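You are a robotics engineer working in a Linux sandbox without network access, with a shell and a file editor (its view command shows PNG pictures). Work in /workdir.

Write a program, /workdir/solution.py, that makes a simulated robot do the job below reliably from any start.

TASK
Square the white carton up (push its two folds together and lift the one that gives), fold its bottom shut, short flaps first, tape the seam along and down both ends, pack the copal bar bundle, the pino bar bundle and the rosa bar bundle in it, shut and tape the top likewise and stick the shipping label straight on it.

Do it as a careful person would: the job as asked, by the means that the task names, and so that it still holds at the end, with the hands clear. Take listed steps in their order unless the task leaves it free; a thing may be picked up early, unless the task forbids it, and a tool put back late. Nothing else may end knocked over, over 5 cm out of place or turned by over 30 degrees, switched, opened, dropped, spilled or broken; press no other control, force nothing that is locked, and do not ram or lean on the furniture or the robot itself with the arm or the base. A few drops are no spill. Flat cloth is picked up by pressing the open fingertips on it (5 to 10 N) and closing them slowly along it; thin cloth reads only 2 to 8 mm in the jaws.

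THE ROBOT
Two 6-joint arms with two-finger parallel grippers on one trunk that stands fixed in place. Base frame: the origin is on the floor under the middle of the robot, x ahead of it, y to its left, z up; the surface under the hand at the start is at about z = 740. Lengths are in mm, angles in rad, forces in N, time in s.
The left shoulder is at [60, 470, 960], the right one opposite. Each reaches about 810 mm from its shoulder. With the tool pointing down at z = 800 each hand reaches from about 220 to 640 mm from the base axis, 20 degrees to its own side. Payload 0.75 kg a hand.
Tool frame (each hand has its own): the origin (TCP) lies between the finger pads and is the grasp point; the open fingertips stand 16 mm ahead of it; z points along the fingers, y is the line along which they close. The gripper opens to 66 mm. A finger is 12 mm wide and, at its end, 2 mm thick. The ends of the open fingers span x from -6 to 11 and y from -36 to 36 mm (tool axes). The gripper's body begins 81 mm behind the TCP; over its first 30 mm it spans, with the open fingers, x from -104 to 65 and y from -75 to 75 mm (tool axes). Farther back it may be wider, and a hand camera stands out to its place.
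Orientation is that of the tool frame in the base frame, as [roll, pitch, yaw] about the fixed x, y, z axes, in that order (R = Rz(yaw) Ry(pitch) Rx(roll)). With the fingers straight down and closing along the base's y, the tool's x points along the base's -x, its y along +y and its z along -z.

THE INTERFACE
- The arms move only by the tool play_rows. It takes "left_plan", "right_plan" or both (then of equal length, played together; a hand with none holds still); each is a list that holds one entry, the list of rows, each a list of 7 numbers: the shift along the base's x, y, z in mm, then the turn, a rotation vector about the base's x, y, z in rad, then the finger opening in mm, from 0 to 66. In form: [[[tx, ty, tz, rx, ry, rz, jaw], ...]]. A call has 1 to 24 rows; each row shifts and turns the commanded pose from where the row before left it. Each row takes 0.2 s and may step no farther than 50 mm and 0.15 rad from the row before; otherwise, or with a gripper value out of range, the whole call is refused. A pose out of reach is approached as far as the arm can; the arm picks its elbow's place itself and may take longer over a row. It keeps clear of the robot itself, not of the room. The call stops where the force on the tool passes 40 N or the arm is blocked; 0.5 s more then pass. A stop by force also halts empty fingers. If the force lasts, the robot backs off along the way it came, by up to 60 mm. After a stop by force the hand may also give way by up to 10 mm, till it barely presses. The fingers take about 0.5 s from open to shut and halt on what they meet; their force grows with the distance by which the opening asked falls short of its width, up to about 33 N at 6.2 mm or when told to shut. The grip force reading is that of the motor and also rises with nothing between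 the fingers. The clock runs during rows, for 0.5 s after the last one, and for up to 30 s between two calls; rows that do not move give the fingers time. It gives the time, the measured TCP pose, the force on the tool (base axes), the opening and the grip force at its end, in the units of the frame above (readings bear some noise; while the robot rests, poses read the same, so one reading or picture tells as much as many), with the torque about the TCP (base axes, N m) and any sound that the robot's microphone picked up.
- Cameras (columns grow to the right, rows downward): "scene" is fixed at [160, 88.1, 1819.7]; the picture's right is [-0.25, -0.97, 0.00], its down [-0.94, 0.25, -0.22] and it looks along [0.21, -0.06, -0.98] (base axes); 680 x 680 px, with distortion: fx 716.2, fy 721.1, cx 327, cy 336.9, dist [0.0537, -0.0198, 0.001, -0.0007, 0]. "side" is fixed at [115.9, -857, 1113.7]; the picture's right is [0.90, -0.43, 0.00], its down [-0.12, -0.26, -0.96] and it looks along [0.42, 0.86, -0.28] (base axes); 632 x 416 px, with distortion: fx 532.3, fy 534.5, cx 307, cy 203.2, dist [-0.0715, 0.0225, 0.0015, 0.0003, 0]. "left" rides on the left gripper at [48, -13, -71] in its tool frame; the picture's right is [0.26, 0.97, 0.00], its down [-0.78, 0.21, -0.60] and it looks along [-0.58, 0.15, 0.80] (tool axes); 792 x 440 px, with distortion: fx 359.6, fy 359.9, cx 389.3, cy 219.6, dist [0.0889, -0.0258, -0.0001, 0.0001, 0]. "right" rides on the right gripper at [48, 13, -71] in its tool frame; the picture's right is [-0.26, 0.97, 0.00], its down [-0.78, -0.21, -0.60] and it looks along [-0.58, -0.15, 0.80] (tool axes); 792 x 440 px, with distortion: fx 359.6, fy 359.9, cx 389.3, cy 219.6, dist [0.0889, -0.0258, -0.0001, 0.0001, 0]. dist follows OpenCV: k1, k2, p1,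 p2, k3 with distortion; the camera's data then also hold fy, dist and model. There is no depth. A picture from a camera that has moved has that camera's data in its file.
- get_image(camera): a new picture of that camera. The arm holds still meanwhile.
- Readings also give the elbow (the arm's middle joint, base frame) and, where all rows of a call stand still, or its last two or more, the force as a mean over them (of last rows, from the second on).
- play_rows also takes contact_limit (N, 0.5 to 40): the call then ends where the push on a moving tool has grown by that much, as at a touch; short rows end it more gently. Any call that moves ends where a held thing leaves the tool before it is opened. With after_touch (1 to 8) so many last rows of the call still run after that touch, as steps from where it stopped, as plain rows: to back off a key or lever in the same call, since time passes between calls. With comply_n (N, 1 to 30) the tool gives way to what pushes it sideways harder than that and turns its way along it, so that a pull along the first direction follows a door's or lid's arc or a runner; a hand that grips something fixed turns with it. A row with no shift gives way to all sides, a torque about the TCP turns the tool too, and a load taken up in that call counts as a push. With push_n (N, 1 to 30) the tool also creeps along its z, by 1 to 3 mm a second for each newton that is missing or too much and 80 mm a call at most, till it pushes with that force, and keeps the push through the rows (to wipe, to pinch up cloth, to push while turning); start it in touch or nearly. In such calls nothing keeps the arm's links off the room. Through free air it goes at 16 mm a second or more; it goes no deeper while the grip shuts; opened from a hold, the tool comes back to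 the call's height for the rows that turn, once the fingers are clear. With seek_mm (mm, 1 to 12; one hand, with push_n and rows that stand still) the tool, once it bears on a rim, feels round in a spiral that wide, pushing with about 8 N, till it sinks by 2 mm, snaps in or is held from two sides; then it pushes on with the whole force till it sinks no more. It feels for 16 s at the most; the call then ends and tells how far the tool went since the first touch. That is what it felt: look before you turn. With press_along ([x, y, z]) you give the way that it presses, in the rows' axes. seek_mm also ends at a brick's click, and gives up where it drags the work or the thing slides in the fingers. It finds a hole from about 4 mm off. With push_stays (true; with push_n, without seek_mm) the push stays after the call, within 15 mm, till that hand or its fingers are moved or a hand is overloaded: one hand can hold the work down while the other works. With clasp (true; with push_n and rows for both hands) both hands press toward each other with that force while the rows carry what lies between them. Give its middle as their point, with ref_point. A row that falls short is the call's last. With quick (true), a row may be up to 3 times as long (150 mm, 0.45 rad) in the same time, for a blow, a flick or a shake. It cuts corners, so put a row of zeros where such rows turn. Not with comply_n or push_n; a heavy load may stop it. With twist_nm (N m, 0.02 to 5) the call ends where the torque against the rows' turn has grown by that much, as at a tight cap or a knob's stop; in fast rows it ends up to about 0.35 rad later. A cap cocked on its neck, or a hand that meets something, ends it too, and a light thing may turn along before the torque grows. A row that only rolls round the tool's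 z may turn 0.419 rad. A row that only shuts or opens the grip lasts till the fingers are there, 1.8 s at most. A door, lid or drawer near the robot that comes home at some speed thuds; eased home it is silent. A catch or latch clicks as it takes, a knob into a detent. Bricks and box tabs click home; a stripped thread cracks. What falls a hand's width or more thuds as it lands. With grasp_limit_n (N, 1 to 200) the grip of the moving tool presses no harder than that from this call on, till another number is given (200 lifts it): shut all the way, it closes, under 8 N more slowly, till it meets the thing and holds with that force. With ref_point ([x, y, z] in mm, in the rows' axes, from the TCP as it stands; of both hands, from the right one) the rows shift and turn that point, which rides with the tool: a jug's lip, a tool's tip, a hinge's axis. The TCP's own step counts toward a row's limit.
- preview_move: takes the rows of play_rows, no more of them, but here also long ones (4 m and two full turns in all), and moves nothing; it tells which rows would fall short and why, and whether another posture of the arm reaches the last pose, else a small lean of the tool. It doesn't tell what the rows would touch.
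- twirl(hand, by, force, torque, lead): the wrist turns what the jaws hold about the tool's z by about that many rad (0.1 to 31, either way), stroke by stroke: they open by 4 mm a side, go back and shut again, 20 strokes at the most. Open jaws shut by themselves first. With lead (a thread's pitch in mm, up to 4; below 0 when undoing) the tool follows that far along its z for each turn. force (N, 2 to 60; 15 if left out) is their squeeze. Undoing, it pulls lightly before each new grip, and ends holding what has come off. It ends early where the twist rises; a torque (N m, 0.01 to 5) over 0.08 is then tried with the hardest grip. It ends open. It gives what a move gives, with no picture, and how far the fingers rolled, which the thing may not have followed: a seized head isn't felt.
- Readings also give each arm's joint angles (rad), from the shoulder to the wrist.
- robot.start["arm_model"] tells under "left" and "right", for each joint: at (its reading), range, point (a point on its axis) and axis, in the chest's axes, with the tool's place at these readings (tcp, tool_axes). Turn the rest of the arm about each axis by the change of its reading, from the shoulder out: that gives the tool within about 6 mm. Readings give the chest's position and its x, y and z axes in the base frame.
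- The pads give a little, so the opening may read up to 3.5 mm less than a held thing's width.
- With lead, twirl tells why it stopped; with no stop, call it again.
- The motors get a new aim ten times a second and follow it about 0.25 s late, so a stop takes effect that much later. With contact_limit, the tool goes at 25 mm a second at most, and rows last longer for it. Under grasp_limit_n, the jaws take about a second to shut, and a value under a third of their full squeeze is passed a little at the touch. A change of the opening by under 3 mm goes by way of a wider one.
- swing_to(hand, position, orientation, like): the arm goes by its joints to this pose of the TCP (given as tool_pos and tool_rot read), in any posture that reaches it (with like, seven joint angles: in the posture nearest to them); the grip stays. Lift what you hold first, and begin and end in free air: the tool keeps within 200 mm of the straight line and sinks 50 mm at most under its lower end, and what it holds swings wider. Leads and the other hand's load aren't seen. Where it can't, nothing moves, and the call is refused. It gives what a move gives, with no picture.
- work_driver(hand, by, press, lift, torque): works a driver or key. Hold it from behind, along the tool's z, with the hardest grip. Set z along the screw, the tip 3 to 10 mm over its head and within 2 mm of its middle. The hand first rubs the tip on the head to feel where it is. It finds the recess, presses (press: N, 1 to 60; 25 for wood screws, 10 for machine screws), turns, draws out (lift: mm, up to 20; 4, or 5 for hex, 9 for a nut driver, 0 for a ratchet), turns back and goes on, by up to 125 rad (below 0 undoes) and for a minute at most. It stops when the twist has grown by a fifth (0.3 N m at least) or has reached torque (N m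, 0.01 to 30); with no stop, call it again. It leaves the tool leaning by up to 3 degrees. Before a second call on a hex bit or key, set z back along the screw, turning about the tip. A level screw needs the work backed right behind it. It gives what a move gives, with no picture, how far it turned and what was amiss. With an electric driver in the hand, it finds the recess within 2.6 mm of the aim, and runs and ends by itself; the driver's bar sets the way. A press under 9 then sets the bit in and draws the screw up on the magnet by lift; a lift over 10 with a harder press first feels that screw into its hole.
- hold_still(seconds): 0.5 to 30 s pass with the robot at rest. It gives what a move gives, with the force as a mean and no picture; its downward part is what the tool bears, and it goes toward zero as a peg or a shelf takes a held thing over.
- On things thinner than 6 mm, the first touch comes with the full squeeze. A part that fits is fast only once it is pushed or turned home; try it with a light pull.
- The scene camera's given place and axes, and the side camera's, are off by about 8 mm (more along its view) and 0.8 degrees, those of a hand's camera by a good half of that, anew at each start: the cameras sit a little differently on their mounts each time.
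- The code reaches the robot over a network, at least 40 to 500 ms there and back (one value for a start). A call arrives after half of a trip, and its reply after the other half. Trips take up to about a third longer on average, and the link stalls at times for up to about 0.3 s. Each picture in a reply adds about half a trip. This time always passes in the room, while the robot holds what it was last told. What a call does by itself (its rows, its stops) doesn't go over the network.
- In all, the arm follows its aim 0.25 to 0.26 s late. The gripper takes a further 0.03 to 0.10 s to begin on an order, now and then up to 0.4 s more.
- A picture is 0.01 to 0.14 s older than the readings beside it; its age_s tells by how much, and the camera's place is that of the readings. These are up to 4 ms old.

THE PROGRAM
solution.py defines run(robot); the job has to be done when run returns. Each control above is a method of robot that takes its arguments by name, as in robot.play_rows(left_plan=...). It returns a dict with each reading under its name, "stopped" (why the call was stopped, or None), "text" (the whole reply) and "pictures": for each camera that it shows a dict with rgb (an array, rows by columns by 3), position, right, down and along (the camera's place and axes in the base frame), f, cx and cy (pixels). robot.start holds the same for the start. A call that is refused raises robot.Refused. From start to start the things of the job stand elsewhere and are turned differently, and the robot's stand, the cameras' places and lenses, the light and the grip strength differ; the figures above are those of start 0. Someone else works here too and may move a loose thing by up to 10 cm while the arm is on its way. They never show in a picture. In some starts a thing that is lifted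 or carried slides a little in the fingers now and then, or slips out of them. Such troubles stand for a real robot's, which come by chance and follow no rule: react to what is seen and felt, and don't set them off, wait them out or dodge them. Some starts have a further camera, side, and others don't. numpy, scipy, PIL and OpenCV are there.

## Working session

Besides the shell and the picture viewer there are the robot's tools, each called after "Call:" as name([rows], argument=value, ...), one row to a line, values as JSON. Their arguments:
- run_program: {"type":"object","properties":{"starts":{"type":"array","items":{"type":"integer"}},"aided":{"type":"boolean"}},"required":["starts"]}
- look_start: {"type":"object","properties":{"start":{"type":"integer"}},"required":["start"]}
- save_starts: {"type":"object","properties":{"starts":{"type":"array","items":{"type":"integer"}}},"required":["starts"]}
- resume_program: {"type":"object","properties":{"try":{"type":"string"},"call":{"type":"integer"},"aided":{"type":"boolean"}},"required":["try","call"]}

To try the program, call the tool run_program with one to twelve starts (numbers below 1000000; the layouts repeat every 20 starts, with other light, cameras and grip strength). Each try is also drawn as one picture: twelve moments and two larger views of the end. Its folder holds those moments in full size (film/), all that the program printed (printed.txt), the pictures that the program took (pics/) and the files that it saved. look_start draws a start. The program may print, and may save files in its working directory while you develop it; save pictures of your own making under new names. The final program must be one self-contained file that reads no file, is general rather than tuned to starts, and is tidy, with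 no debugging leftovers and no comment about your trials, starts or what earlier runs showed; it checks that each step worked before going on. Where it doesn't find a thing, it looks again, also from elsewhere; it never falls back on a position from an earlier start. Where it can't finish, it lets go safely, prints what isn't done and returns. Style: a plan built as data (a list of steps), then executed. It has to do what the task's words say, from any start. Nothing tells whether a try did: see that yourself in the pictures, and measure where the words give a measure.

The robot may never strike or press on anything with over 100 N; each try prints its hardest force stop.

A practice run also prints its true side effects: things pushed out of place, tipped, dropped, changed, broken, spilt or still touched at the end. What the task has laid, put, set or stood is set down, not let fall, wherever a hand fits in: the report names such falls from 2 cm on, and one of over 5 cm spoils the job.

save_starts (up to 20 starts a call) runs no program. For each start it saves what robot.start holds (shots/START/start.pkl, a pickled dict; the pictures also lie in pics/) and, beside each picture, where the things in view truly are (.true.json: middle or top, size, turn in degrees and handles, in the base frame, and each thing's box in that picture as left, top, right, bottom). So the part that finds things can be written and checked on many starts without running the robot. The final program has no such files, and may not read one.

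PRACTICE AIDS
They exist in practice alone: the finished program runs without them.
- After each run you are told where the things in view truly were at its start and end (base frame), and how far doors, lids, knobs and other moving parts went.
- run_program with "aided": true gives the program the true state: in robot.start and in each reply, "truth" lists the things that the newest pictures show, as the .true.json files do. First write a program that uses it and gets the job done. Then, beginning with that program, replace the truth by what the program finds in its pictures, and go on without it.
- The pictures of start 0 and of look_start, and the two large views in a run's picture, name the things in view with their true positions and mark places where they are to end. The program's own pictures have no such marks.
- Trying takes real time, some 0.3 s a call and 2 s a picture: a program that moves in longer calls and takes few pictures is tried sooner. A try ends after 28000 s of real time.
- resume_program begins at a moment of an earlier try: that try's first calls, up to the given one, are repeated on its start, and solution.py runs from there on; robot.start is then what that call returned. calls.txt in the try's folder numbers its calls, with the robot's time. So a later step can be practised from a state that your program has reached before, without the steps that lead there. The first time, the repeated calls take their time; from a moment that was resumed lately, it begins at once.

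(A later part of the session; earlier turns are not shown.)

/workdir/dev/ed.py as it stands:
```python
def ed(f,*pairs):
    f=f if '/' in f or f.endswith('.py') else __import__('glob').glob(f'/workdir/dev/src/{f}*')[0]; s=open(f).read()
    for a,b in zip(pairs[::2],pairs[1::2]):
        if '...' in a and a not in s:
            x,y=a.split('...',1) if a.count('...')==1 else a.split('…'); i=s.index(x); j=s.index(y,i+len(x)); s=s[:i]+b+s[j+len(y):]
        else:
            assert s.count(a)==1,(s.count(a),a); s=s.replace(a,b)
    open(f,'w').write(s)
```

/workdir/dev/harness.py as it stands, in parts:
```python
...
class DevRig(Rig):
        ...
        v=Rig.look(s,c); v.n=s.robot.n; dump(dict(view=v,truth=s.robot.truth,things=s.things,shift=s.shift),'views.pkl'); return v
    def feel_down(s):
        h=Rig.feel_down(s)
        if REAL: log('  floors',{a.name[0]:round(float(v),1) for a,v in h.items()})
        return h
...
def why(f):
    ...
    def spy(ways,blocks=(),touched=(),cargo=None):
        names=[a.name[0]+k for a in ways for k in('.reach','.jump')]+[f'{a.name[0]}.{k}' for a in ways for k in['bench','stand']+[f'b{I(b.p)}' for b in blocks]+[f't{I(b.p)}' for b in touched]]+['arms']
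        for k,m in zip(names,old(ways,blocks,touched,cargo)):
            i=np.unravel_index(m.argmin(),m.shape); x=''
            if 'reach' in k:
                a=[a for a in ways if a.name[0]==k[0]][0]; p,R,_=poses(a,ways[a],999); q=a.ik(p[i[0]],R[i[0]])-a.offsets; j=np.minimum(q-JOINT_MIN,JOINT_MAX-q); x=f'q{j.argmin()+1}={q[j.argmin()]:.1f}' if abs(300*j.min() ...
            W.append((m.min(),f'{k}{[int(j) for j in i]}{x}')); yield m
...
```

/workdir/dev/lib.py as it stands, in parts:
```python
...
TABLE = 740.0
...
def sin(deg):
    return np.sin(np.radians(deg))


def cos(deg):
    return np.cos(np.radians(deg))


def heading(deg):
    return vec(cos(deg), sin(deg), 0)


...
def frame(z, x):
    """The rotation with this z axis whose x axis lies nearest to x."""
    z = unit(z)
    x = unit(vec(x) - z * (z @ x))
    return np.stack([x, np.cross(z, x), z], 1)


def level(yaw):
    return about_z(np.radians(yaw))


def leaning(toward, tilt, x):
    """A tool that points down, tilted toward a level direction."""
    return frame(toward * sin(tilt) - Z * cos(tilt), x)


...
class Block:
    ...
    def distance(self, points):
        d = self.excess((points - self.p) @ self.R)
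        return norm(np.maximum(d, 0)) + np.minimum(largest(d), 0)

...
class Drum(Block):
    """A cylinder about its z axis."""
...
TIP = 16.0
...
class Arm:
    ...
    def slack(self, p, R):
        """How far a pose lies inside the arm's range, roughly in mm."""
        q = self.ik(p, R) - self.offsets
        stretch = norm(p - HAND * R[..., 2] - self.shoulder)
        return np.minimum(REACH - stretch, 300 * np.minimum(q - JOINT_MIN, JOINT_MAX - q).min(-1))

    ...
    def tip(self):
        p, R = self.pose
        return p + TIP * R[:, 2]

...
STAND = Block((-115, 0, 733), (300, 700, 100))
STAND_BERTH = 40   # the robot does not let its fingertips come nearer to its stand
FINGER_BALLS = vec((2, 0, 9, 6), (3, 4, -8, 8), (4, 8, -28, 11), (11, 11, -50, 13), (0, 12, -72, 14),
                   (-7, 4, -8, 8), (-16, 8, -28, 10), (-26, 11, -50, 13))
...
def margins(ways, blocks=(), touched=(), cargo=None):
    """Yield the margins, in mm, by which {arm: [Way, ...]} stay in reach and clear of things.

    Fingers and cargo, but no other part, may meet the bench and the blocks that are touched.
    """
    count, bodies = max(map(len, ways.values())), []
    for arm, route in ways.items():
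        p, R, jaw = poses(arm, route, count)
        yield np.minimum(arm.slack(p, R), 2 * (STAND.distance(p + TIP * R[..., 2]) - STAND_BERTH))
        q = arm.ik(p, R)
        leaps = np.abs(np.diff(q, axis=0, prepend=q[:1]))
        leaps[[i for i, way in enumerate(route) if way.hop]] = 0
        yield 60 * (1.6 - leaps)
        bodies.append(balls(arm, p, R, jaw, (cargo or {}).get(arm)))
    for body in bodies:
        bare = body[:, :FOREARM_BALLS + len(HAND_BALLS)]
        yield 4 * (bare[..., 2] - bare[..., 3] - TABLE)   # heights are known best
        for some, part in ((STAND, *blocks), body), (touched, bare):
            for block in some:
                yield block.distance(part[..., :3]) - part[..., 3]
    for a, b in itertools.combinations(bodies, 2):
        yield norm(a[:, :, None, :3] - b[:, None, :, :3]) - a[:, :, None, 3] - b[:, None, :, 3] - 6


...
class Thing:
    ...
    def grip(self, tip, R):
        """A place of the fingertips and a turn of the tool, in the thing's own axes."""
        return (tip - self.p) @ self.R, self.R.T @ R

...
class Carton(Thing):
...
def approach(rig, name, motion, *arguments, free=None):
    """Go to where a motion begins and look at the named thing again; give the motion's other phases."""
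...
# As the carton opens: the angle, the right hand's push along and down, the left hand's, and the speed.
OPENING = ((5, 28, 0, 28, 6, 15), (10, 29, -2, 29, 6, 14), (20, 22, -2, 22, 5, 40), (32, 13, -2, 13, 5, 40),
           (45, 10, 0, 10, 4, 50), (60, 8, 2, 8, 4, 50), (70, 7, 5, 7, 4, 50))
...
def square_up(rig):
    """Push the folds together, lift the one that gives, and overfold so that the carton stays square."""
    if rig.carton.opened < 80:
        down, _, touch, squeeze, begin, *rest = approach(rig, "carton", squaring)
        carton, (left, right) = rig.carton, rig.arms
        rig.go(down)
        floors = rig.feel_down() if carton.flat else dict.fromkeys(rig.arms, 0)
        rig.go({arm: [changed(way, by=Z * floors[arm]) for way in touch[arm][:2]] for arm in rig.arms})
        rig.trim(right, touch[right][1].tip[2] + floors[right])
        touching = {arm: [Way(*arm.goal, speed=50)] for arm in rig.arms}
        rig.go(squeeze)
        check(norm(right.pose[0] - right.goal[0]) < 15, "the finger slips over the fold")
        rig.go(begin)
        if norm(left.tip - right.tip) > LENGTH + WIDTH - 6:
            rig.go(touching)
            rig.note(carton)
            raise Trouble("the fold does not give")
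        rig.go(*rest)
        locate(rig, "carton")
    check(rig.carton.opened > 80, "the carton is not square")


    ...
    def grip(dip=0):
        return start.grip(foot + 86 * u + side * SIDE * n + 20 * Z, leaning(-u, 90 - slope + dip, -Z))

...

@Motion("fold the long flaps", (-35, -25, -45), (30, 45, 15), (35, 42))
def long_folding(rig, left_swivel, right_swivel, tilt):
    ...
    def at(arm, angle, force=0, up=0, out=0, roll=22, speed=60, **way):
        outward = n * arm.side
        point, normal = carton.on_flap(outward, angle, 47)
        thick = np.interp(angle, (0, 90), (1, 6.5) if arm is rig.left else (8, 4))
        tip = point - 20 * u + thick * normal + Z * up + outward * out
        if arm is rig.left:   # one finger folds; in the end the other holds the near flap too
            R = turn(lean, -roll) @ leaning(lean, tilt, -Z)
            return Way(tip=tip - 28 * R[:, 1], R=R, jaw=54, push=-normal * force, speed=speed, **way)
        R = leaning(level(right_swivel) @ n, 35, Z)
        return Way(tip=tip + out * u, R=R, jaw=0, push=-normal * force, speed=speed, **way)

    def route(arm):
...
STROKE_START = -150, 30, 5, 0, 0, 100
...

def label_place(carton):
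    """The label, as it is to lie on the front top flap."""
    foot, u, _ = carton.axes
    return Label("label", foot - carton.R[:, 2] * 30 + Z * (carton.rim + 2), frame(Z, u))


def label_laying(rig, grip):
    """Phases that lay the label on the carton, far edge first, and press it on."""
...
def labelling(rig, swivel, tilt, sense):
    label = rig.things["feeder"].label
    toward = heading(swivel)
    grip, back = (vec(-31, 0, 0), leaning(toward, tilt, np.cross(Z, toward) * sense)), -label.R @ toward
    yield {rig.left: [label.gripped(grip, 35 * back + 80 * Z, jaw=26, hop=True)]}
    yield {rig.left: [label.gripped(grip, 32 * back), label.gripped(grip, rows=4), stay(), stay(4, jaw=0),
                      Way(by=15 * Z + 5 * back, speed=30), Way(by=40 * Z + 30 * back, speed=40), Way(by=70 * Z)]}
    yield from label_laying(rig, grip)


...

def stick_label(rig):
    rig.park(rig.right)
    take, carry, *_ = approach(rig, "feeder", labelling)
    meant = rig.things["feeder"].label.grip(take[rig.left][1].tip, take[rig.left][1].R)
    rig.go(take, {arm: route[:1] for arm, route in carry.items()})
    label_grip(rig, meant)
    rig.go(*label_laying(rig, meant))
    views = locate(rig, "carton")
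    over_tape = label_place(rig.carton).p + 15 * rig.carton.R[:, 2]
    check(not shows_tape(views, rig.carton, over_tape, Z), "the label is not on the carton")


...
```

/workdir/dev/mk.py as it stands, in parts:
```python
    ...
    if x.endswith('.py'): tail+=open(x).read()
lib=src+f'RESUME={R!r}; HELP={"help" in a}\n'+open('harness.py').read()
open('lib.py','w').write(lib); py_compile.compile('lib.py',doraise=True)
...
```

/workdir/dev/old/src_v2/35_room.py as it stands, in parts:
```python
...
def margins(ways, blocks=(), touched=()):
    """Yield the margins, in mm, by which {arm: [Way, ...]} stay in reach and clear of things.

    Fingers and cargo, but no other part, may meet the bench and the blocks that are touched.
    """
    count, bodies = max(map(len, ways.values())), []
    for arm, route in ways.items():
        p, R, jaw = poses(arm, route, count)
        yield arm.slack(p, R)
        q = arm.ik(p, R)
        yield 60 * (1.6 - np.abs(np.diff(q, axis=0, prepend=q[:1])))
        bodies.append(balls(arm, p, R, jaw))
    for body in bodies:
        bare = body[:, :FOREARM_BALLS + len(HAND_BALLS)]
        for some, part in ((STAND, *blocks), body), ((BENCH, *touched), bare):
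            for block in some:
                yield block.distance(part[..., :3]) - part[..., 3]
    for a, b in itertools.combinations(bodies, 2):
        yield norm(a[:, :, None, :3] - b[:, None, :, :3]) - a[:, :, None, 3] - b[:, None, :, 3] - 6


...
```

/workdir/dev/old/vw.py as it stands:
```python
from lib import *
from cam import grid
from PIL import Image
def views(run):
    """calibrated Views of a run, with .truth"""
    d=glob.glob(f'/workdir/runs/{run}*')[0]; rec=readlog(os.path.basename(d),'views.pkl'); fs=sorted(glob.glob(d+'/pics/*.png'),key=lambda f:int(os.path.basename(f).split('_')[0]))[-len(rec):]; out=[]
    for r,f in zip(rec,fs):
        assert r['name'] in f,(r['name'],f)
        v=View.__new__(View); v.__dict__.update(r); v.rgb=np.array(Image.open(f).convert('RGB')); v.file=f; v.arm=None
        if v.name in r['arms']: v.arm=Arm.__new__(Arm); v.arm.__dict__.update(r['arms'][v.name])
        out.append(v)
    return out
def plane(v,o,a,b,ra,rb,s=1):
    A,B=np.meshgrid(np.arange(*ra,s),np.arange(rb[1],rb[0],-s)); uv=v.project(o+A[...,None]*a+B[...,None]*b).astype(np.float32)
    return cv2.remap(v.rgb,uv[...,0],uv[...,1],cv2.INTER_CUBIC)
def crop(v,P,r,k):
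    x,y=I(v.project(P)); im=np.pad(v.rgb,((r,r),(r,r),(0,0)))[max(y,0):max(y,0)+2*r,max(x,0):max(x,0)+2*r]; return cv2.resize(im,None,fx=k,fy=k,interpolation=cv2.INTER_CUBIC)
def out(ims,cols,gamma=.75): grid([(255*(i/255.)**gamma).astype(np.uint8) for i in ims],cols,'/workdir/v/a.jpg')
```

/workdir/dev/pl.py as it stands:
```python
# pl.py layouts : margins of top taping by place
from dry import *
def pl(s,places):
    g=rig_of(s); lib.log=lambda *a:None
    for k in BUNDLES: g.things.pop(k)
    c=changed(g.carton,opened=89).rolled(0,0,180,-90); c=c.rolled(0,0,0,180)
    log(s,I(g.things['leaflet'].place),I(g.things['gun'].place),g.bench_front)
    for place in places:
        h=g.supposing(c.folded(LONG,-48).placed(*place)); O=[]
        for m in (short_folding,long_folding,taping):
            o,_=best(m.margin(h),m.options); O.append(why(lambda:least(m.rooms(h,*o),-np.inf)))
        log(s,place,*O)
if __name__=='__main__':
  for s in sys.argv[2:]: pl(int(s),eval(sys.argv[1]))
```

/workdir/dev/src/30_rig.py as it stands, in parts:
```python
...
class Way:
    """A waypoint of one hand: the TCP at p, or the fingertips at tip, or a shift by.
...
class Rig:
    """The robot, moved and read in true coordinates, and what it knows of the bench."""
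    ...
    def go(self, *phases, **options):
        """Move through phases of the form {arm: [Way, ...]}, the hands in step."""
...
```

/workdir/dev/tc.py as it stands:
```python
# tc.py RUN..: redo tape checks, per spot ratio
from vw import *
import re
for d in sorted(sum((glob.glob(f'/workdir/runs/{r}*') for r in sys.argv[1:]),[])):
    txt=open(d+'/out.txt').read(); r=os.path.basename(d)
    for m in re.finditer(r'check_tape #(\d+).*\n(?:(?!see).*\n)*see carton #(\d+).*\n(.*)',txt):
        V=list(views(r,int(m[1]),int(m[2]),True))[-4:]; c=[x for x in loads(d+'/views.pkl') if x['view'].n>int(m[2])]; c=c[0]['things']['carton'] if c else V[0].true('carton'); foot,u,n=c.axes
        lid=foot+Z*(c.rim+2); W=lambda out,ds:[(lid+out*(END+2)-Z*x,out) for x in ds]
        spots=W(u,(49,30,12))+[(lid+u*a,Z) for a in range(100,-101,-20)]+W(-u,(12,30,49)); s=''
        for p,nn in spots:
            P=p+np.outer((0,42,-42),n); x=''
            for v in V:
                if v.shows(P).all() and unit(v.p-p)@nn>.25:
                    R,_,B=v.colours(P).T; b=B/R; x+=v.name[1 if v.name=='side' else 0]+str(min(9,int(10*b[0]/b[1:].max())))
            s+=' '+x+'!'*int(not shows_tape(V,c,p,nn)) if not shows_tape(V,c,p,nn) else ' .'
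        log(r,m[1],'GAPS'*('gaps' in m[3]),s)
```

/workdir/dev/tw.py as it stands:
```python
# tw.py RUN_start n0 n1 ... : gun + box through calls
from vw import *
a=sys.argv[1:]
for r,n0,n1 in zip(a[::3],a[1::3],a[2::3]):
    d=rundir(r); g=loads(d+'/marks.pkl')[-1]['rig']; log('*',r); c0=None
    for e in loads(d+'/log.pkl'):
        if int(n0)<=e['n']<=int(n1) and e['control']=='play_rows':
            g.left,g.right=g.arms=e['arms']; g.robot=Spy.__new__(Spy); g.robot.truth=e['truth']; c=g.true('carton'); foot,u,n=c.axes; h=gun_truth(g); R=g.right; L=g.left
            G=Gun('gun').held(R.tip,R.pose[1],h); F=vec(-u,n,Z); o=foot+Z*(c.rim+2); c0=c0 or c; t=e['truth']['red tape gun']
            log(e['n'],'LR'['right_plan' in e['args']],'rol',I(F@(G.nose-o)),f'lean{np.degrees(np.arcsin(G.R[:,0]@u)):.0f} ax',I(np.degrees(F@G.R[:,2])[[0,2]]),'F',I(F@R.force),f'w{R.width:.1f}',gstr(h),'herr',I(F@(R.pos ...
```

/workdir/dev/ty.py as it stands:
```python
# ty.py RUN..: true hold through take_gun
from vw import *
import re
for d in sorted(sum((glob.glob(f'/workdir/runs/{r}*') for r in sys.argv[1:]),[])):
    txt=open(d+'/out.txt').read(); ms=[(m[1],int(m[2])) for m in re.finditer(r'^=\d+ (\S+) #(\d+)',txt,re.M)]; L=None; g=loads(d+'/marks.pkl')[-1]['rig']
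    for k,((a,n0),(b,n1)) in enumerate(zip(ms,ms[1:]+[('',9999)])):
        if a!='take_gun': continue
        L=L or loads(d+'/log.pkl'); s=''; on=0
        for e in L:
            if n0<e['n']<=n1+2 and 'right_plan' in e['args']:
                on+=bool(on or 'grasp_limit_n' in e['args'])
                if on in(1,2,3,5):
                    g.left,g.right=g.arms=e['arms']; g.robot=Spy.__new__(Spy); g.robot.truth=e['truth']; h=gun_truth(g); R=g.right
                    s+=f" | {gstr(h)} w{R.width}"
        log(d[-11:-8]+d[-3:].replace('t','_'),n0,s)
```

```bash
cd /workdir/dev; export OMP_NUM_THREADS=1; python3 - <<'E'
from ed import ed
ed('35','''        yield np.minimum(arm.slack(p, R), 2 * (STAND.distance(p + TIP * R[..., 2]) - STAND_BERTH))
''','''        yield arm.slack(p, R)
''','''STAND_BERTH = 40   # the robot does not let its fingertips come nearer to its stand
''','''ARM_FEET = [Drum((60, y, 868), (112, 112, 35)) for y in (470, -470)]
''','((STAND, *blocks), body)','((STAND, *ARM_FEET, *blocks), body)')
ed('harness.py',"['bench','stand']","['bench','stand','footL','footR']",'''    def feel_down(s):
        h=Rig.feel_down(s)''','''    def feel_down(s,*a):
        h=Rig.feel_down(s,*a)''')
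ed('30','''    def feel_down(self):...for arm in self.arms}

''','''    def feel_down(self, *arms):
        """Lower the hands bit by bit till they rest on the bench; give their tips' heights over it."""
        free = {arm: arm.force[2] for arm in arms}
        for _ in range(7):
            self.go({arm: [Way(by=-1.5 * Z)] for arm in free})
            free = {arm: min(force, arm.force[2]) for arm, force in free.items() if arm.force[2] < force + 4.5}
        return {arm: np.clip(arm.tip[2] - TABLE, -4, 3) for arm in arms}

''')
ed('60','rig.feel_down()','rig.feel_down(left, right)','((5, 28, 0, 28, 6, 15), (10, 29, -2, 29, 6, 14)','((5, 27, 0, 25, 6, 15), (10, 28, -2, 25, 6, 14)')
ed('65','''        R = leaning(level(right_swivel) @ n, 35, Z)
        return Way(tip=tip + out * u, R=R, jaw=0, push=-normal * force, speed=speed, **way)
''','''        return Way(tip=tip, R=leaning(level(right_swivel) @ n, 35, Z), jaw=0, push=-normal * force, speed=speed, **way)
''','(30, 45, 15), (35, 42))','(30, 45, 15, 0), (35, 42))',
'''def label_grip(rig, meant):...def stick_label''','def stick_label',
'''    take, carry, *_ = approach(rig, "feeder", labelling)...    rig.go(*label_laying(rig, meant))
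''','''    rig.go(*approach(rig, "feeder", labelling))
''','''    yield from label_laying(rig, grip)
''','''    seen = heading(np.degrees(np.arctan2(sin(swivel) * cos(DROOP), cos(swivel))))   # from above, as it hangs
    yield from label_laying(rig, (grip[0], leaning(seen, tilt, np.cross(Z, seen) * sense)))
''','''def label_place(carton):''','''DROOP = 31   # degrees by which the label hangs down from the fingers


def label_place(carton):''')
E
./mk.py; sed -n '/def feel_down/,$p' src/30_rig.py | tail -n 4; python3 pl.py "[(x,y,a) for x,y in ((337,-168),(337,-186),(337,-202)) for a in (-46,-52,-57)]" 30; grep -h floors ../runs/07[01]*/out.txt | tr -d '\n' | sed 's/floors//g'; python3 ty.py 071 | cut -c1-170
```

```text
23 08:15
            free = {arm: min(force, arm.force[2]) for arm, force in free.items() if arm.force[2] < force + 4.5}
        return {arm: np.clip(arm.tip[2] - TABLE, -4, 3) for arm in arms}


30 [618 -177 1] [307 -504 -5] 188.0
30 (337,-168,-46) m14 m11 m-12 thing
30 (337,-168,-52) m14 m22 m-7 thing
30 (337,-168,-57) m14 m15 m-25 r.reach[89]q2=1.3
30 (337,-186,-46) m14 m12 m-12 thing
30 (337,-186,-52) m14 m15 m1 thing
30 (337,-186,-57) m14 m8 l.reach[0] m3 r.reach[89]
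30 (337,-202,-46) m-1 l.reach[13] m22 m-12 thing
30 (337,-202,-52) m5 l.reach[13] m10 m11
30 (337,-202,-57) m8 l.reach[13] m-4 l.reach[0] m12
 {'l': -0.5,'r': 0.9} {'l': 1.9,'r': 0.7} {'l': 1.9,'r': 0.5} {'l': 0.8,'r': 1.4} {'l': 2.3,'r': -0.9} {'l': -1.8,'r': 0.8} {'l': -1.8,'r': 0.7} {'l': 0.0,'r': -1.1} {'l': -3.6,'r': 1.4} {'l': -3.8,'r': 1.6} {'l': 0.6,'r': 0.5} {'l': 1.2,'r': -0.3} {'l': 0.1,'r': 0.5} {'l': -0.4,'r': 1.5} {'l': -0.6,'r': 1.6} {'l': 1.4,'r': 0.3} {'l': 1.1,'r': 1.3} {'l': 2.4,'r': -0.8} {'l': 2.5,'r': -0.8} {'l': -1.8,'r': 0.5} {'l': -3.7,'r': 1.3} {'l': 1.1,'r': -0.0} {'l': 0.2,'r': -0.7} {'l': 0.7,'r': -0.5} {'l': -0.8,'r': 1.4} {'l': 0.1,'r': -0.4}071_50 165 | [36 0 -20]/0.0/-11.4/t0 w24.6 | [41 -1 -20]/50.0/-0.9/t-1 w21.8 | [41 0 -20]/49.8/-0.6/t-3 w21.6
071_51 189 | [37 2 -17]/0.0/-1.3/t0 w21.9 | [43 1 -21]/48.9/-0.5/t-2 w21.8 | [45 2 -21]/49.7/-0.6/t-1 w21.8 | [45 -1 -17]/49.2/-0.5/t1 w21.8
071_51 256 | [39 2 -17]/0.3/-1.6/t0 w22.0 | [45 0 -20]/50.2/-0.3/t0 w21.9 | [45 1 -20]/49.8/-0.5/t2 w21.8 | [46 -1 -17]/50.3/-0.6/t-1 w21.8
071_51 509 | [35 3 -18]/0.2/-1.1/t1 w21.9 | [42 0 -21]/49.2/-0.5/t2 w21.8 | [42 1 -21]/49.1/-0.3/t2 w21.8 | [44 -2 -18]/49.1/-0.4/t-0 w21.8
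071_51 604 | [36 2 -18]/0.3/-0.7/t0 w21.9 | [43 1 -21]/49.4/-0.7/t-1 w21.9 | [43 2 -21]/49.0/-0.9/t-2 w21.8 | [44 -2 -17]/49.4/-0.8/t1 w21.8
071_51 670 | [38 2 -15]/0.5/-1.3/t1 w21.9 | [43 1 -19]/50.6/-0.2/t0 w21.8 | [43 2 -18]/50.4/-0.4/t-1 w21.8 | [44 -1 -15]/50.4/-0.7/t0 w21.8
071_52 242 | [39 2 -14]/0.0/-1.6/t0 w21.9 | [46 2 -16]/51.1/-0.5/t-0 w21.8 | [45 3 -15]/51.5/-1.3/t2 w21.8 | [48 -1 -18]/52.0/-0.3/t1 w21.8
071_52 477 | [37 2 -22]/0.0/-2.9/t0 w22.2 | [46 2 -23]/47.0/-0.5/t1 w21.8 | [46 4 -23]/46.6/-1.0/t-2 w21.8 | [48 -1 -26]/47.8/-0.5/t-0 w21.8
071_53 206 | [40 -3 -18]/0.1/0.3/t0 w22.0 | [46 -3 -20]/50.0/-1.6/t0 w22.0 | [46 -2 -21]/49.9/-1.7/t-1 w21.7 | [48 -2 -13]/48.6/-1.0/t-0 w21.7
071_53 441 | [39 -3 -23]/0.0/-0.3/t0 w22.0 | [46 -2 -27]/45.4/-2.1/t-6 w22.0 | [47 -2 -27]/46.0/-2.3/t-4 w21.7 | [49 -1 -20]/44.7/-2.2/t-7 w21.7
071_53 533 | [38 -2 -19]/0.0/-0.1/t0 w22.0 | [44 -2 -23]/47.9/-1.0/t-1 w22.0 | [45 -3 -24]/48.5/-0.9/t2 w21.7 | [47 -1 -16]/47.3/-1.0/t1 w21.7
071_59 193 | [35 -1 -17]/0.0/7.2/t0 w23.9 | [40 0 -21]/49.3/-1.5/t-3 w22.5 | [40 2 -22]/48.9/-1.8/t-4 w22.3 | [44 -6 -16]/48.4/0.0/t-3 w22.3
071_61 146 | [38 0 -20]/0.0/-1.3/t0 w21.8 | [46 1 -24]/47.9/-0.9/t-2 w21.8 | [46 1 -24]/47.9/-1.2/t-1 w21.8
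071_61 376 | [38 1 -20]/0.0/-0.3/t0 w21.8 | [45 0 -22]/48.7/-1.1/t2 w21.8 | [46 1 -22]/49.0/-1.5/t-0 w21.8
071_62 179 | [40 -1 -18]/0.0/-4.7/t-0 w22.6 | [47 -1 -18]/49.8/-1.2/t-1 w21.8 | [46 0 -17]/49.9/-1.6/t-2 w21.6
071_62 401 | [38 0 -17]/0.0/-2.5/t0 w22.1 | [45 -1 -18]/50.0/-1.1/t-1 w21.8 | [45 1 -17]/49.6/-1.0/t-3 w21.6
071_63 197 | [40 2 -18]/0.1/-0.3/t-0 w21.9 | [47 2 -20]/48.8/-1.2/t0 w21.9 | [47 4 -20]/48.8/-1.0/t-3 w21.8 | [50 -2 -20]/49.2/0.0/t-1 w21.8
071_63 427 | [39 2 -19]/0.0/-1.0/t0 w21.9 | [46 1 -21]/48.7/-0.9/t1 w21.9 | [46 3 -21]/48.6/-0.8/t1 w21.8 | [49 -3 -20]/48.8/-0.3/t-0 w21.8
071_66 166 | [39 -2 -19]/0.0/0.7/t0 w22.2 | [45 -2 -21]/48.5/-1.2/t2 w22.0 | [45 -1 -21]/48.6/-0.9/t-1 w21.8 | [46 -2 -18]/47.9/-0.8/t-1 w21.8
071_66 396 | [40 -1 -20]/0.0/-0.2/t0 w22.0 | [47 0 -23]/47.7/-1.0/t-2 w22.0 | [48 -2 -22]/48.3/-0.7/t2 w21.8 | [47 -2 -18]/47.8/-1.5/t1 w21.8
071_67 190 | [36 0 -16]/0.0/-1.4/t0 w22.0 | [43 1 -17]/50.0/-1.5/t-2 w22.0 | [43 1 -16]/50.4/-1.2/t-0 w21.8 | [44 0 -19]/50.8/-1.4/t-1 w21.8
071_67 421 | [36 0 -16]/0.0/-2.1/t0 w22.0 | [42 0 -16]/52.1/-1.5/t-1 w22.0 | [42 1 -16]/52.3/-1.1/t-0 w21.8 | [43 -1 -18]/52.8/-0.4/t-0 w21.8
```

```bash
cd /workdir/dev; export OMP_NUM_THREADS=1; python3 - <<'E'
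from ed import ed
ed('65','''    return gun.p + gun.R @ (40, 0, -1), frame(-Z, ahead), ahead''','''    return gun.foot + 40 * heading(gun.yaw) + gun.height * Z, frame(-Z, ahead), ahead''',
'''STROKE = ((STROKE_START, (-136, -47, -54, 0, 0, 100)),...(-93, 18, -18, 2, 0, 30),
''','''STROKE = ((STROKE_START, (-136, -47, -54, 0, 0, 100)),
          ((-116, -47, -55, 7, 0, 30), (-118, -30, -64, 5, 2, 25), (-118, -12, -69, 5, 2, 25)),
          ((-118, 20, -69, 5, 2, 25), (-110, 26, -48, 3, 2, 30), (-101, 24, -28, 3, 1, 30), (-93, 18, -18, 2, 0, 30),
''')
E
grep -n "def foot" -A2 src/40_things.py | head -4; ./mk.py help tries=1 stop=15 split=12,3 071_51:11
```

```text
36:    def foot(self):
37-        return vec(*self.p[:2], TABLE)
38-
--
resume 071_start51 189
23 08:15
```

Call:
resume_program(try="071_start51", call=189, aided=true)

```text
start 51: the program ran to its end; ended at 503 s after 108 calls; force stops 0; side effects: none; picture: runs/072_start51/film.png
truly, at the start (base frame, mm): white carton middle [455.0, -188.0, 742.0], turned -84.0 degrees; copal bar bundle middle [458.0, 188.0, 753.0], turned 104.0 degrees; white carton inside top [413.0, -192.0, 808.0], turned -84.0 degrees; pino bar bundle middle [346.0, -4.0, 753.0], turned -91.0 degrees; rosa bar bundle middle [353.0, 75.0, 753.0], turned -87.0 degrees; shipping label middle [514.0, 32.0, 815.0], turned -95.0 degrees; white carton front bottom flap middle [374.0, -196.0, 742.0], turned to 0.0 degrees (shut 90.0, open 0.0); white carton left bottom flap middle [373.0, -156.0, 748.0], turned to 0.0 degrees (shut 90.0, open 0.0); white carton back bottom flap middle [388.0, -326.0, 750.0], turned to 0.0 degrees (shut 90.0, open 0.0); white carton left wall middle [450.0, -148.0, 748.0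], turned to 2.0 degrees (shut 90.0, open 0.0); white carton back wall middle [469.0, -317.0, 750.0], turned to 178.0 degrees (shut 90.0, open 0.0); white carton right bottom flap middle [396.0, -365.0, 744.0], turned to -0.0 degrees (shut 90.0, open 0.0); white carton left top flap middle [527.0, -140.0, 748.0], turned to 0.0 degrees (shut 90.0, open 0.0); white carton front top flap middle [536.0, -179.0, 742.0], turned to 0.0 degrees (shut 90.0, open 0.0); white carton back top flap middle [549.0, -308.0, 750.0], turned to 0.0 degrees (shut 90.0, open 0.0); red tape gun middle [421.0, -509.0, 769.0], turned 6.0 degrees
truly, at the end (base frame, mm): white carton middle [413.0, -103.0, 854.0], turned 134.0 degrees; copal bar bundle middle [458.0, 188.0, 753.0], turned 104.0 degrees; white carton inside top [365.0, -149.0, 896.0], turned 134.0 degrees; pino bar bundle middle [339.0, 294.0, 753.0], turned -66.0 degrees; rosa bar bundle middle [340.0, 220.0, 753.0], turned -66.0 degrees; shipping label middle [514.0, 32.0, 815.0], turned -95.0 degrees; white carton right bottom flap middle [311.0, -95.0, 897.0], turned to 92.0 degrees (shut 90.0, open 0.0); white carton right wall middle [289.0, -70.0, 854.0], turned to 87.0 degrees (shut 90.0, open 0.0); white carton back bottom flap middle [336.0, -168.0, 902.0], turned to 90.2 degrees (shut 90.0, open 0.0); white carton back wall middle [312.0, -191.0, 854.0], turned to 93.0 degrees (shut 90.0, open 0.0); white carton front bottom flap middle [389.0, -126.0, 902.0], turned to 90.3 degrees (shut 90.0, open 0.0); white carton left bottom flap middle [415.0, -199.0, 898.0], turned to 90.0 degrees (shut 90.0, open 0.0); white carton right top flap middle [289.0, -70.0, 777.0], turned to -0.0 degrees (shut 90.0, open 0.0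); white carton left wall middle [437.0, -224.0, 854.0], turned to 87.0 degrees (shut 90.0, open 0.0); white carton back top flap middle [312.0, -191.0, 773.0], turned to -0.5 degrees (shut 90.0, open 0.0); white carton front top flap middle [413.0, -103.0, 773.0], turned to 1.5 degrees (shut 90.0, open 0.0)
truly, parts that move: white carton front bottom flap turns from 90 (shut) to 0 (open) degrees: 0 at the start, -0.4 to 90.4 on the way, 90.3 at the end; white carton left bottom flap turns from 90 (shut) to 0 (open) degrees: 0 at the start, -0.7 to 146.9 on the way, 90 at the end; white carton back bottom flap turns from 90 (shut) to 0 (open) degrees: 0 at the start, -1.3 to 90.4 on the way, 90.2 at the end; white carton left wall turns from 90 (shut) to 0 (open) degrees: 2 at the start, 2 to 135 on the way, 87 at the end; white carton back wall turns from 90 (shut) to 0 (open) degrees: 178 at the start, 45 to 178 on the way, 93 at the end; white carton right bottom flap turns from 90 (shut) to 0 (open) degrees: -0 at the start, -1.3 to 152.6 on the way, 92 at the end; white carton left top flap turns from 90 (shut) to 0 (open) degrees: 0 at the start, 0 to 0 on the way, -0 at the end; white carton front top flap turns from 90 (shut) to 0 (open) degrees: 0 at the start, 0 to 1.6 on the way, 1.5 at the end
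```

```bash
cd /workdir/dev; export OMP_NUM_THREADS=1; ls ../runs | tail -n 1; ./f 072; python3 tw.py 072_51 209 232 | cut -c1-190
```

```text
072_start51
* 072_start51
=14 check_tape #280 470s
see carton #288 [368 -152 -46] k-90 z115 o87 f[90 90 90 90] s[8] moved[0 2 0] err[0 1 1 0 0 -1 -2 0 0]
!!  check the tape on the bottom: the tape has gaps.
see carton #297 [368 -152 -46] k-90 z115 o87 f[90 90 90 90] s[8] moved[0 0 0] err[0 1 1 0 0 -1 -2 0 0]
!! Not done: check the tape on the bottom.
END [369 -153 -46] k-90 z114 o87 f[90 92 90 90] low [2 0 0 0] copal[-175 301 0]/60/0 pino[-334 289 0]/70/0 rosa[-280 238 0]/70/0 label[-24 233 75]/41/
* 072_51
209 R rol [-142 -2 48] lean-32 ax [48 31] F [1 -2 -6] w21.8 [47 0 -14]/50.7/-0.8/t2 herr [-81 -110 -46] [4 47 -87] box [0 0] 0 o87 L [34 -12 7] [-2 -1 8]
210 R rol [-123 -9 48] lean-32 ax [48 26] F [0 -1 -6] w21.8 [46 0 -14]/49.7/-1.0/t-0 herr [-73 -91 -38] [4 41 -73] box [0 0] 0 o87 L [34 -12 7] [-2 0 9]
211 R rol [-111 -20 46] lean-30 ax [43 21] F [3 -3 -6] w21.8 [47 0 -15]/49.5/-0.6/t-2 herr [-62 -74 -31] [5 35 -60] box [0 0] 0 o87 L [34 -12 7] [-2 -1 8]
212 R rol [-113 -22 39] lean-24 ax [40 16] F [1 -2 -6] w21.8 [47 -1 -14]/50.4/-0.4/t2 herr [-50 -58 -25] [4 28 -46] box [0 0] 0 o87 L [34 -12 7] [-2 -1 9]
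213 R rol [-118 -30 32] lean-17 ax [28 10] F [2 -3 -6] w21.8 [46 -1 -16]/49.8/-1.2/t-2 herr [-39 -42 -19] [4 21 -33] box [0 0] 0 o87 L [34 -12 7] [-3 -1 9]
214 R rol [-126 -23 32] lean-9 ax [20 6] F [2 -4 -6] w21.8 [46 -1 -16]/50.1/-0.4/t0 herr [-25 -25 -11] [3 14 -20] box [0 0] 0 o87 L [34 -12 7] [-2 -1 9]
215 R rol [-140 -10 29] lean-0 ax [10 2] F [1 -4 -4] w21.8 [45 -1 -15]/50.3/-0.7/t1 herr [-9 -9 -4] [1 6 -8] box [0 0] 0 o87 L [34 -12 7] [-1 -1 8]
216 R rol [-151 -4 31] lean5 ax [0 1] F [2 -4 -6] w21.8 [45 -1 -16]/50.3/-0.8/t-0 herr [2 1 0] [0 0 0] box [0 0] 0 o87 L [34 -12 7] [-2 -1 8]
217 L rol [-149 -3 31] lean5 ax [2 1] F [2 -3 -6] w21.8 [45 -2 -16]/50.0/-0.4/t1 herr [2 1 0] [0 0 0] box [0 0] 0 o87 L [34 -11 7] [-5 -1 12]
223 R rol [-148 -2 17] lean-5 ax [0 0] F [3 -3 -7] w21.8 [45 -1 -16]/49.7/-0.5/t-0 herr [123 0 170] [1 -49 0] box [0 1] 0 o87 L [34 -12 7] [-4 -2 11]
224 R rol [-146 1 -2] lean-19 ax [1 0] F [2 -3 -5] w21.8 [46 -3 -15]/49.8/0.0/t1 herr [76 0 132] [0 -35 0] box [0 1] 0 o87 L [34 -11 7] [-3 -2 12]
225 R rol [-146 1 -24] lean-33 ax [0 0] F [5 -3 -5] w21.8 [47 -2 -16]/49.6/-0.9/t0 herr [38 2 81] [0 -20 0] box [0 1] 0 o87 L [34 -11 7] [-4 -1 10]
226 R rol [-143 2 -41] lean-48 ax [0 0] F [3 -3 -5] w21.8 [47 -2 -14]/49.4/-0.5/t0 herr [6 1 23] [0 -5 0] box [0 1] 0 o87 L [34 -11 7] [-3 -1 11]
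227 R rol [-142 0 -47] lean-53 ax [-1 0] F [5 -2 -4] w21.8 [48 -2 -15]/49.0/-0.7/t-0 herr [-2 1 1] [0 0 0] box [0 1] 0 o87 L [34 -11 7] [-4 -1 11]
228 R rol [-123 4 -45] lean-53 ax [0 0] F [-8 4 -4] w21.8 [48 -2 -15]/49.8/-0.8/t1 herr [18 3 20] [-1 -15 1] box [0 1] 0 o87 L [34 -11 7] [-3 -1 12]
229 R rol [-122 1 -49] lean-56 ax [0 0] F [0 -3 -4] w22.1 [47 -3 -15]/49.1/-2.9/t1 herr [14 2 7] [0 -10 1] box [1 1] 0 o87 L [34 -11 6] [-2 0 14] ~
230 R rol [-123 2 -35] lean-61 ax [0 0] F [3 -3 -3] w22.1 [48 -2 -15]/49.3/-3.3/t1 herr [6 1 2] [-1 -4 1] box [1 1] 0 o87 L [34 -11 7] [-2 0 13]
231 R rol [-122 2 -20] lean-66 ax [0 0] F [3 -4 -3] w22.1 [48 -2 -15]/49.6/-2.8/t0 herr [2 2 2] [0 0 1] box [1 1] 0 o87 L [34 -11 7] [-2 -1 12]
232 R rol [-122 2 -20] lean-66 ax [0 0] F [3 -3 -4] w22.1 [48 -2 -15]/49.6/-3.0/t0 herr [2 2 2] [0 0 1] box [1 1] 0 o87 L [34 -11 7] [-3 -1 12]
```

```bash
cd /workdir/dev; export OMP_NUM_THREADS=1; python3 tw.py 072_51 233 272 | sed 's/ax \[[^]]*\] //; s/herr.*box/box/; s/o87 L \[[^]]*\] \[[^]]*\]//' | cut -c1-190; python3 tc.py 072; sed -n 1,200p src/10_arm.py | tail -n 62
```

```text
* 072_51
233 R rol [-121 1 2] lean-66 F [-1 -1 -5] w22.1 [48 -1 -15]/48.9/-2.4/t0 box [0 0] 0 
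234 R rol [-122 1 11] lean-65 F [0 0 -6] w22.1 [47 -2 -15]/48.9/-3.3/t-0 box [0 0] 0 
235 R rol [-120 0 20] lean-57 F [-5 3 -4] w22.1 [47 -2 -15]/49.0/-2.9/t-0 box [0 0] -0 
236 R rol [-116 -2 25] lean-45 F [-5 5 -3] w22.1 [46 -2 -15]/48.6/-2.8/t-1 box [0 0] -0 
237 R rol [-113 -1 24] lean-32 F [-4 4 -3] w22.1 [46 -2 -15]/48.8/-3.1/t-0 box [0 0] -0 
238 R rol [-100 5 23] lean-23 F [-2 4 -2] w21.9 [46 -3 -15]/50.2/-1.8/t2 box [0 0] -0 
239 R rol [-96 -1 13] lean-16 F [-3 4 -3] w21.8 [45 -2 -16]/49.7/-1.1/t-1 box [0 0] -0 
240 R rol [-92 -4 12] lean-16 F [-4 2 3] w21.8 [44 -1 -17]/48.7/0.2/t-3 box [0 0] -0  ~S
241 R rol [-69 -4 12] lean-14 F [-3 3 3] w21.8 [45 -1 -17]/49.1/0.1/t-2 box [0 0] -0  ~
242 R rol [-45 3 12] lean-13 F [-3 4 4] w21.8 [44 -2 -16]/50.1/0.3/t1 box [0 0] -0  ~
243 R rol [-45 0 11] lean-13 F [-2 4 3] w21.8 [44 -2 -17]/49.8/0.1/t-0 box [0 0] -0 
244 L rol [-45 0 12] lean-13 F [-2 2 2] w21.8 [45 -2 -17]/49.7/0.1/t-0 box [0 0] -0 
245 L rol [-45 0 12] lean-13 F [-2 3 3] w21.8 [45 -2 -17]/49.7/0.1/t-0 box [0 0] -0 
246 L rol [-45 0 12] lean-13 F [-3 3 3] w21.8 [45 -2 -17]/49.7/0.1/t-0 box [0 0] -0 
247 L rol [-45 0 12] lean-13 F [-2 2 2] w21.8 [45 -2 -17]/49.7/0.1/t-0 box [0 0] -0 
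248 L rol [-43 -3 13] lean-13 F [-1 2 2] w21.8 [45 -1 -17]/49.1/0.7/t-2 box [0 0] -0 
249 R rol [-19 2 12] lean-13 F [-2 3 4] w21.8 [45 -2 -17]/49.5/0.2/t-0 box [0 0] -0  ~
250 R rol [7 0 11] lean-13 F [-2 3 3] w21.8 [44 -2 -18]/49.7/-0.0/t-0 box [0 0] -0  ~
251 R rol [34 0 12] lean-9 F [-1 3 3] w21.8 [44 -1 -18]/49.6/-0.2/t-0 box [0 0] -0  ~
252 R rol [61 -2 12] lean5 F [-1 -3 1] w21.9 [43 0 -19]/49.4/0.6/t-1 box [0 0] -0  ~
253 R rol [76 -2 13] lean22 F [-2 -3 3] w21.8 [42 0 -19]/48.6/-1.1/t1 box [0 0] -0  ~
254 R rol [88 -3 14] lean32 F [-3 -2 1] w21.9 [43 0 -20]/48.8/-2.1/t1 box [0 0] -0  ~
255 R rol [102 -2 14] lean38 F [-4 -3 1] w21.9 [43 1 -20]/49.2/-2.0/t1 box [0 0] -0 
256 R rol [124 -6 2] lean47 F [-3 -3 -5] w21.8 [42 2 -21]/49.4/-0.5/t1 box [0 0] -0 
257 R rol [131 -5 -3] lean57 F [-5 -3 -5] w21.8 [42 3 -21]/49.3/-0.1/t0 box [0 0] -0 
258 R rol [129 -7 -16] lean68 F [-6 -4 -4] w21.8 [43 4 -22]/49.1/-0.5/t0 box [0 0] -0 
259 R rol [121 -3 -14] lean67 F [7 5 -4] w21.8 [43 3 -22]/49.2/-0.4/t0 box [0 0] -0 
260 R rol [120 -7 -32] lean64 F [3 -1 -2] w22.3 [42 2 -22]/47.8/2.2/t1 box [0 0] -0  ~
261 R rol [119 -5 -44] lean65 F [6 2 -2] w22.4 [42 3 -22]/48.4/2.3/t1 box [0 0] -0  ~
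262 R rol [121 -7 -51] lean64 F [6 0 -1] w22.4 [43 2 -22]/48.0/2.9/t1 box [0 0] -0 
263 R rol [120 -5 -47] lean50 F [6 4 -4] w22.6 [42 2 -22]/48.7/2.8/t0 box [0 0] -0 
264 R rol [123 -6 -47] lean36 F [5 4 -3] w22.6 [42 1 -21]/48.4/3.1/t0 box [0 0] -0 
265 R rol [128 -6 -46] lean24 F [6 4 -3] w22.6 [42 0 -20]/48.8/3.4/t0 box [0 0] -0 
266 R rol [129 -5 -42] lean20 F [4 4 -2] w22.6 [42 0 -20]/49.0/3.1/t-0 box [0 0] -0 
267 R rol [171 -4 -30] lean7 F [3 5 -3] w22.4 [43 0 -20]/49.9/3.1/t-1 box [0 0] -0 
268 R rol [180 -3 22] lean4 F [0 0 -6] w22.3 [43 0 -20]/49.5/2.6/t-1 box [0 0] -0 
269 R rol [188 -3 52] lean3 F [-2 -4 -8] w22.2 [43 -1 -20]/49.9/1.8/t0 box [0 0] -0  S
270 L rol [189 -2 52] lean2 F [-1 -3 -6] w22.2 [42 -2 -20]/49.7/2.2/t2 box [0 0] -0 
271 L rol [190 -2 52] lean2 F [-2 -2 -6] w22.2 [42 -1 -20]/50.0/2.2/t-1 box [0 0] -0 
272 L rol [189 -2 53] lean3 F [-2 -2 -8] w22.2 [43 -1 -20]/50.0/2.1/t-1 box [0 0] -0 
072_start51 280 GAPS . i9r9! i9r9! . . . . . . . . . . . . . .
        fore = upper @ about_y(q[2]) @ about_z(s * q[3])
        wrist = elbow + FOREARM * fore[:, 2]
        R = fore @ about_y(q[4]) @ about_z(s * q[5])
        points = vec(self.shoulder, self.shoulder, elbow, wrist, wrist, wrist)
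        axes = vec(s * Z, upper[:, 1], upper[:, 1], s * fore[:, 2], fore[:, 1], s * R[:, 2])
        return points, axes, (wrist + HAND * R[:, 2], R)

    def fk(self, q):
        return self.chain(q)[2]

    def ik(self, p, R):
        """The joint angles for a pose, or for each of a stack of poses."""
        s = -self.side
        w = p - HAND * R[..., 2] - self.shoulder
        upper, d = norm(UPPER_ARM), np.clip(norm(w), 50, 605)
        pan, dip = np.arctan2(w[..., 1], w[..., 0]), np.arctan2(norm(w[..., :2]), w[..., 2])
        lift = dip - np.arccos((upper**2 + d**2 - FOREARM**2) / (2 * upper * d))
        lift -= np.arctan2(UPPER_ARM[0], UPPER_ARM[2])
        fore = dip + np.arccos((FOREARM**2 + d**2 - upper**2) / (2 * FOREARM * d))
        M = (about_y(-fore) @ about_z(-pan) @ R).T
        return vec(s * pan, lift, fore - lift, s * np.arctan2(M[2, 1], M[2, 0]),
                   np.arccos(np.clip(M[2, 2], -1, 1)), s * np.arctan2(M[1, 2], -M[0, 2])).T

    def slack(self, p, R):
        """How far a pose lies inside the arm's range, roughly in mm."""
        q = self.ik(p, R) - self.offsets
        stretch = norm(p - HAND * R[..., 2] - self.shoulder)
        return np.minimum(REACH - stretch, 300 * np.minimum(q - JOINT_MIN, JOINT_MAX - q).min(-1))

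    def load(self, q, push):
        """Torque on each joint from the weights and from a push of the fingertips."""
        points, axes, (p, R) = self.chain(q)
        shoulder, elbow, wrist = points[1:4]
        forces = ((2, -7.8 * Z, 0.3 * shoulder + 0.7 * elbow), (3, -7.4 * Z, 0.35 * elbow + 0.65 * wrist),
                  (6, -7.3 * Z, wrist + R @ vec(-10, 0, 95)), (6, -push, p + TIP * R[:, 2]),
                  (6, -self.carried[0] * Z, p + R @ self.carried[1]))
        return sum((np.cross(at - points, force) * axes).sum(1) * (np.arange(6) < joints)
                   for joints, force, at in forces) / 1000

    @property
    def pose(self):
        return self.fk(self.read + self.offsets)

    @property
    def tip(self):
        p, R = self.pose
        return p + TIP * R[:, 2]

    def toward(self, point):
        """The level direction from the shoulder to a point."""
        return heading(yaw_of(point - self.shoulder))

    def aim_for(self, p, R, push):
        """Take on a new goal; give the aim that makes up for the joints' friction and give."""
        q = self.ik(p, R)
        self.lead = np.clip(self.lead + (q - self.ik(*self.goal)) / 0.0015, -1, 1)
        self.goal, self.push = (p, R), push
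        load = self.load(q, push)
        friction = FRICTION + LOAD_FRICTION * np.abs(load)
        return self.fk(q - self.offsets + friction * self.lead - COMPLIANCE * load)
```

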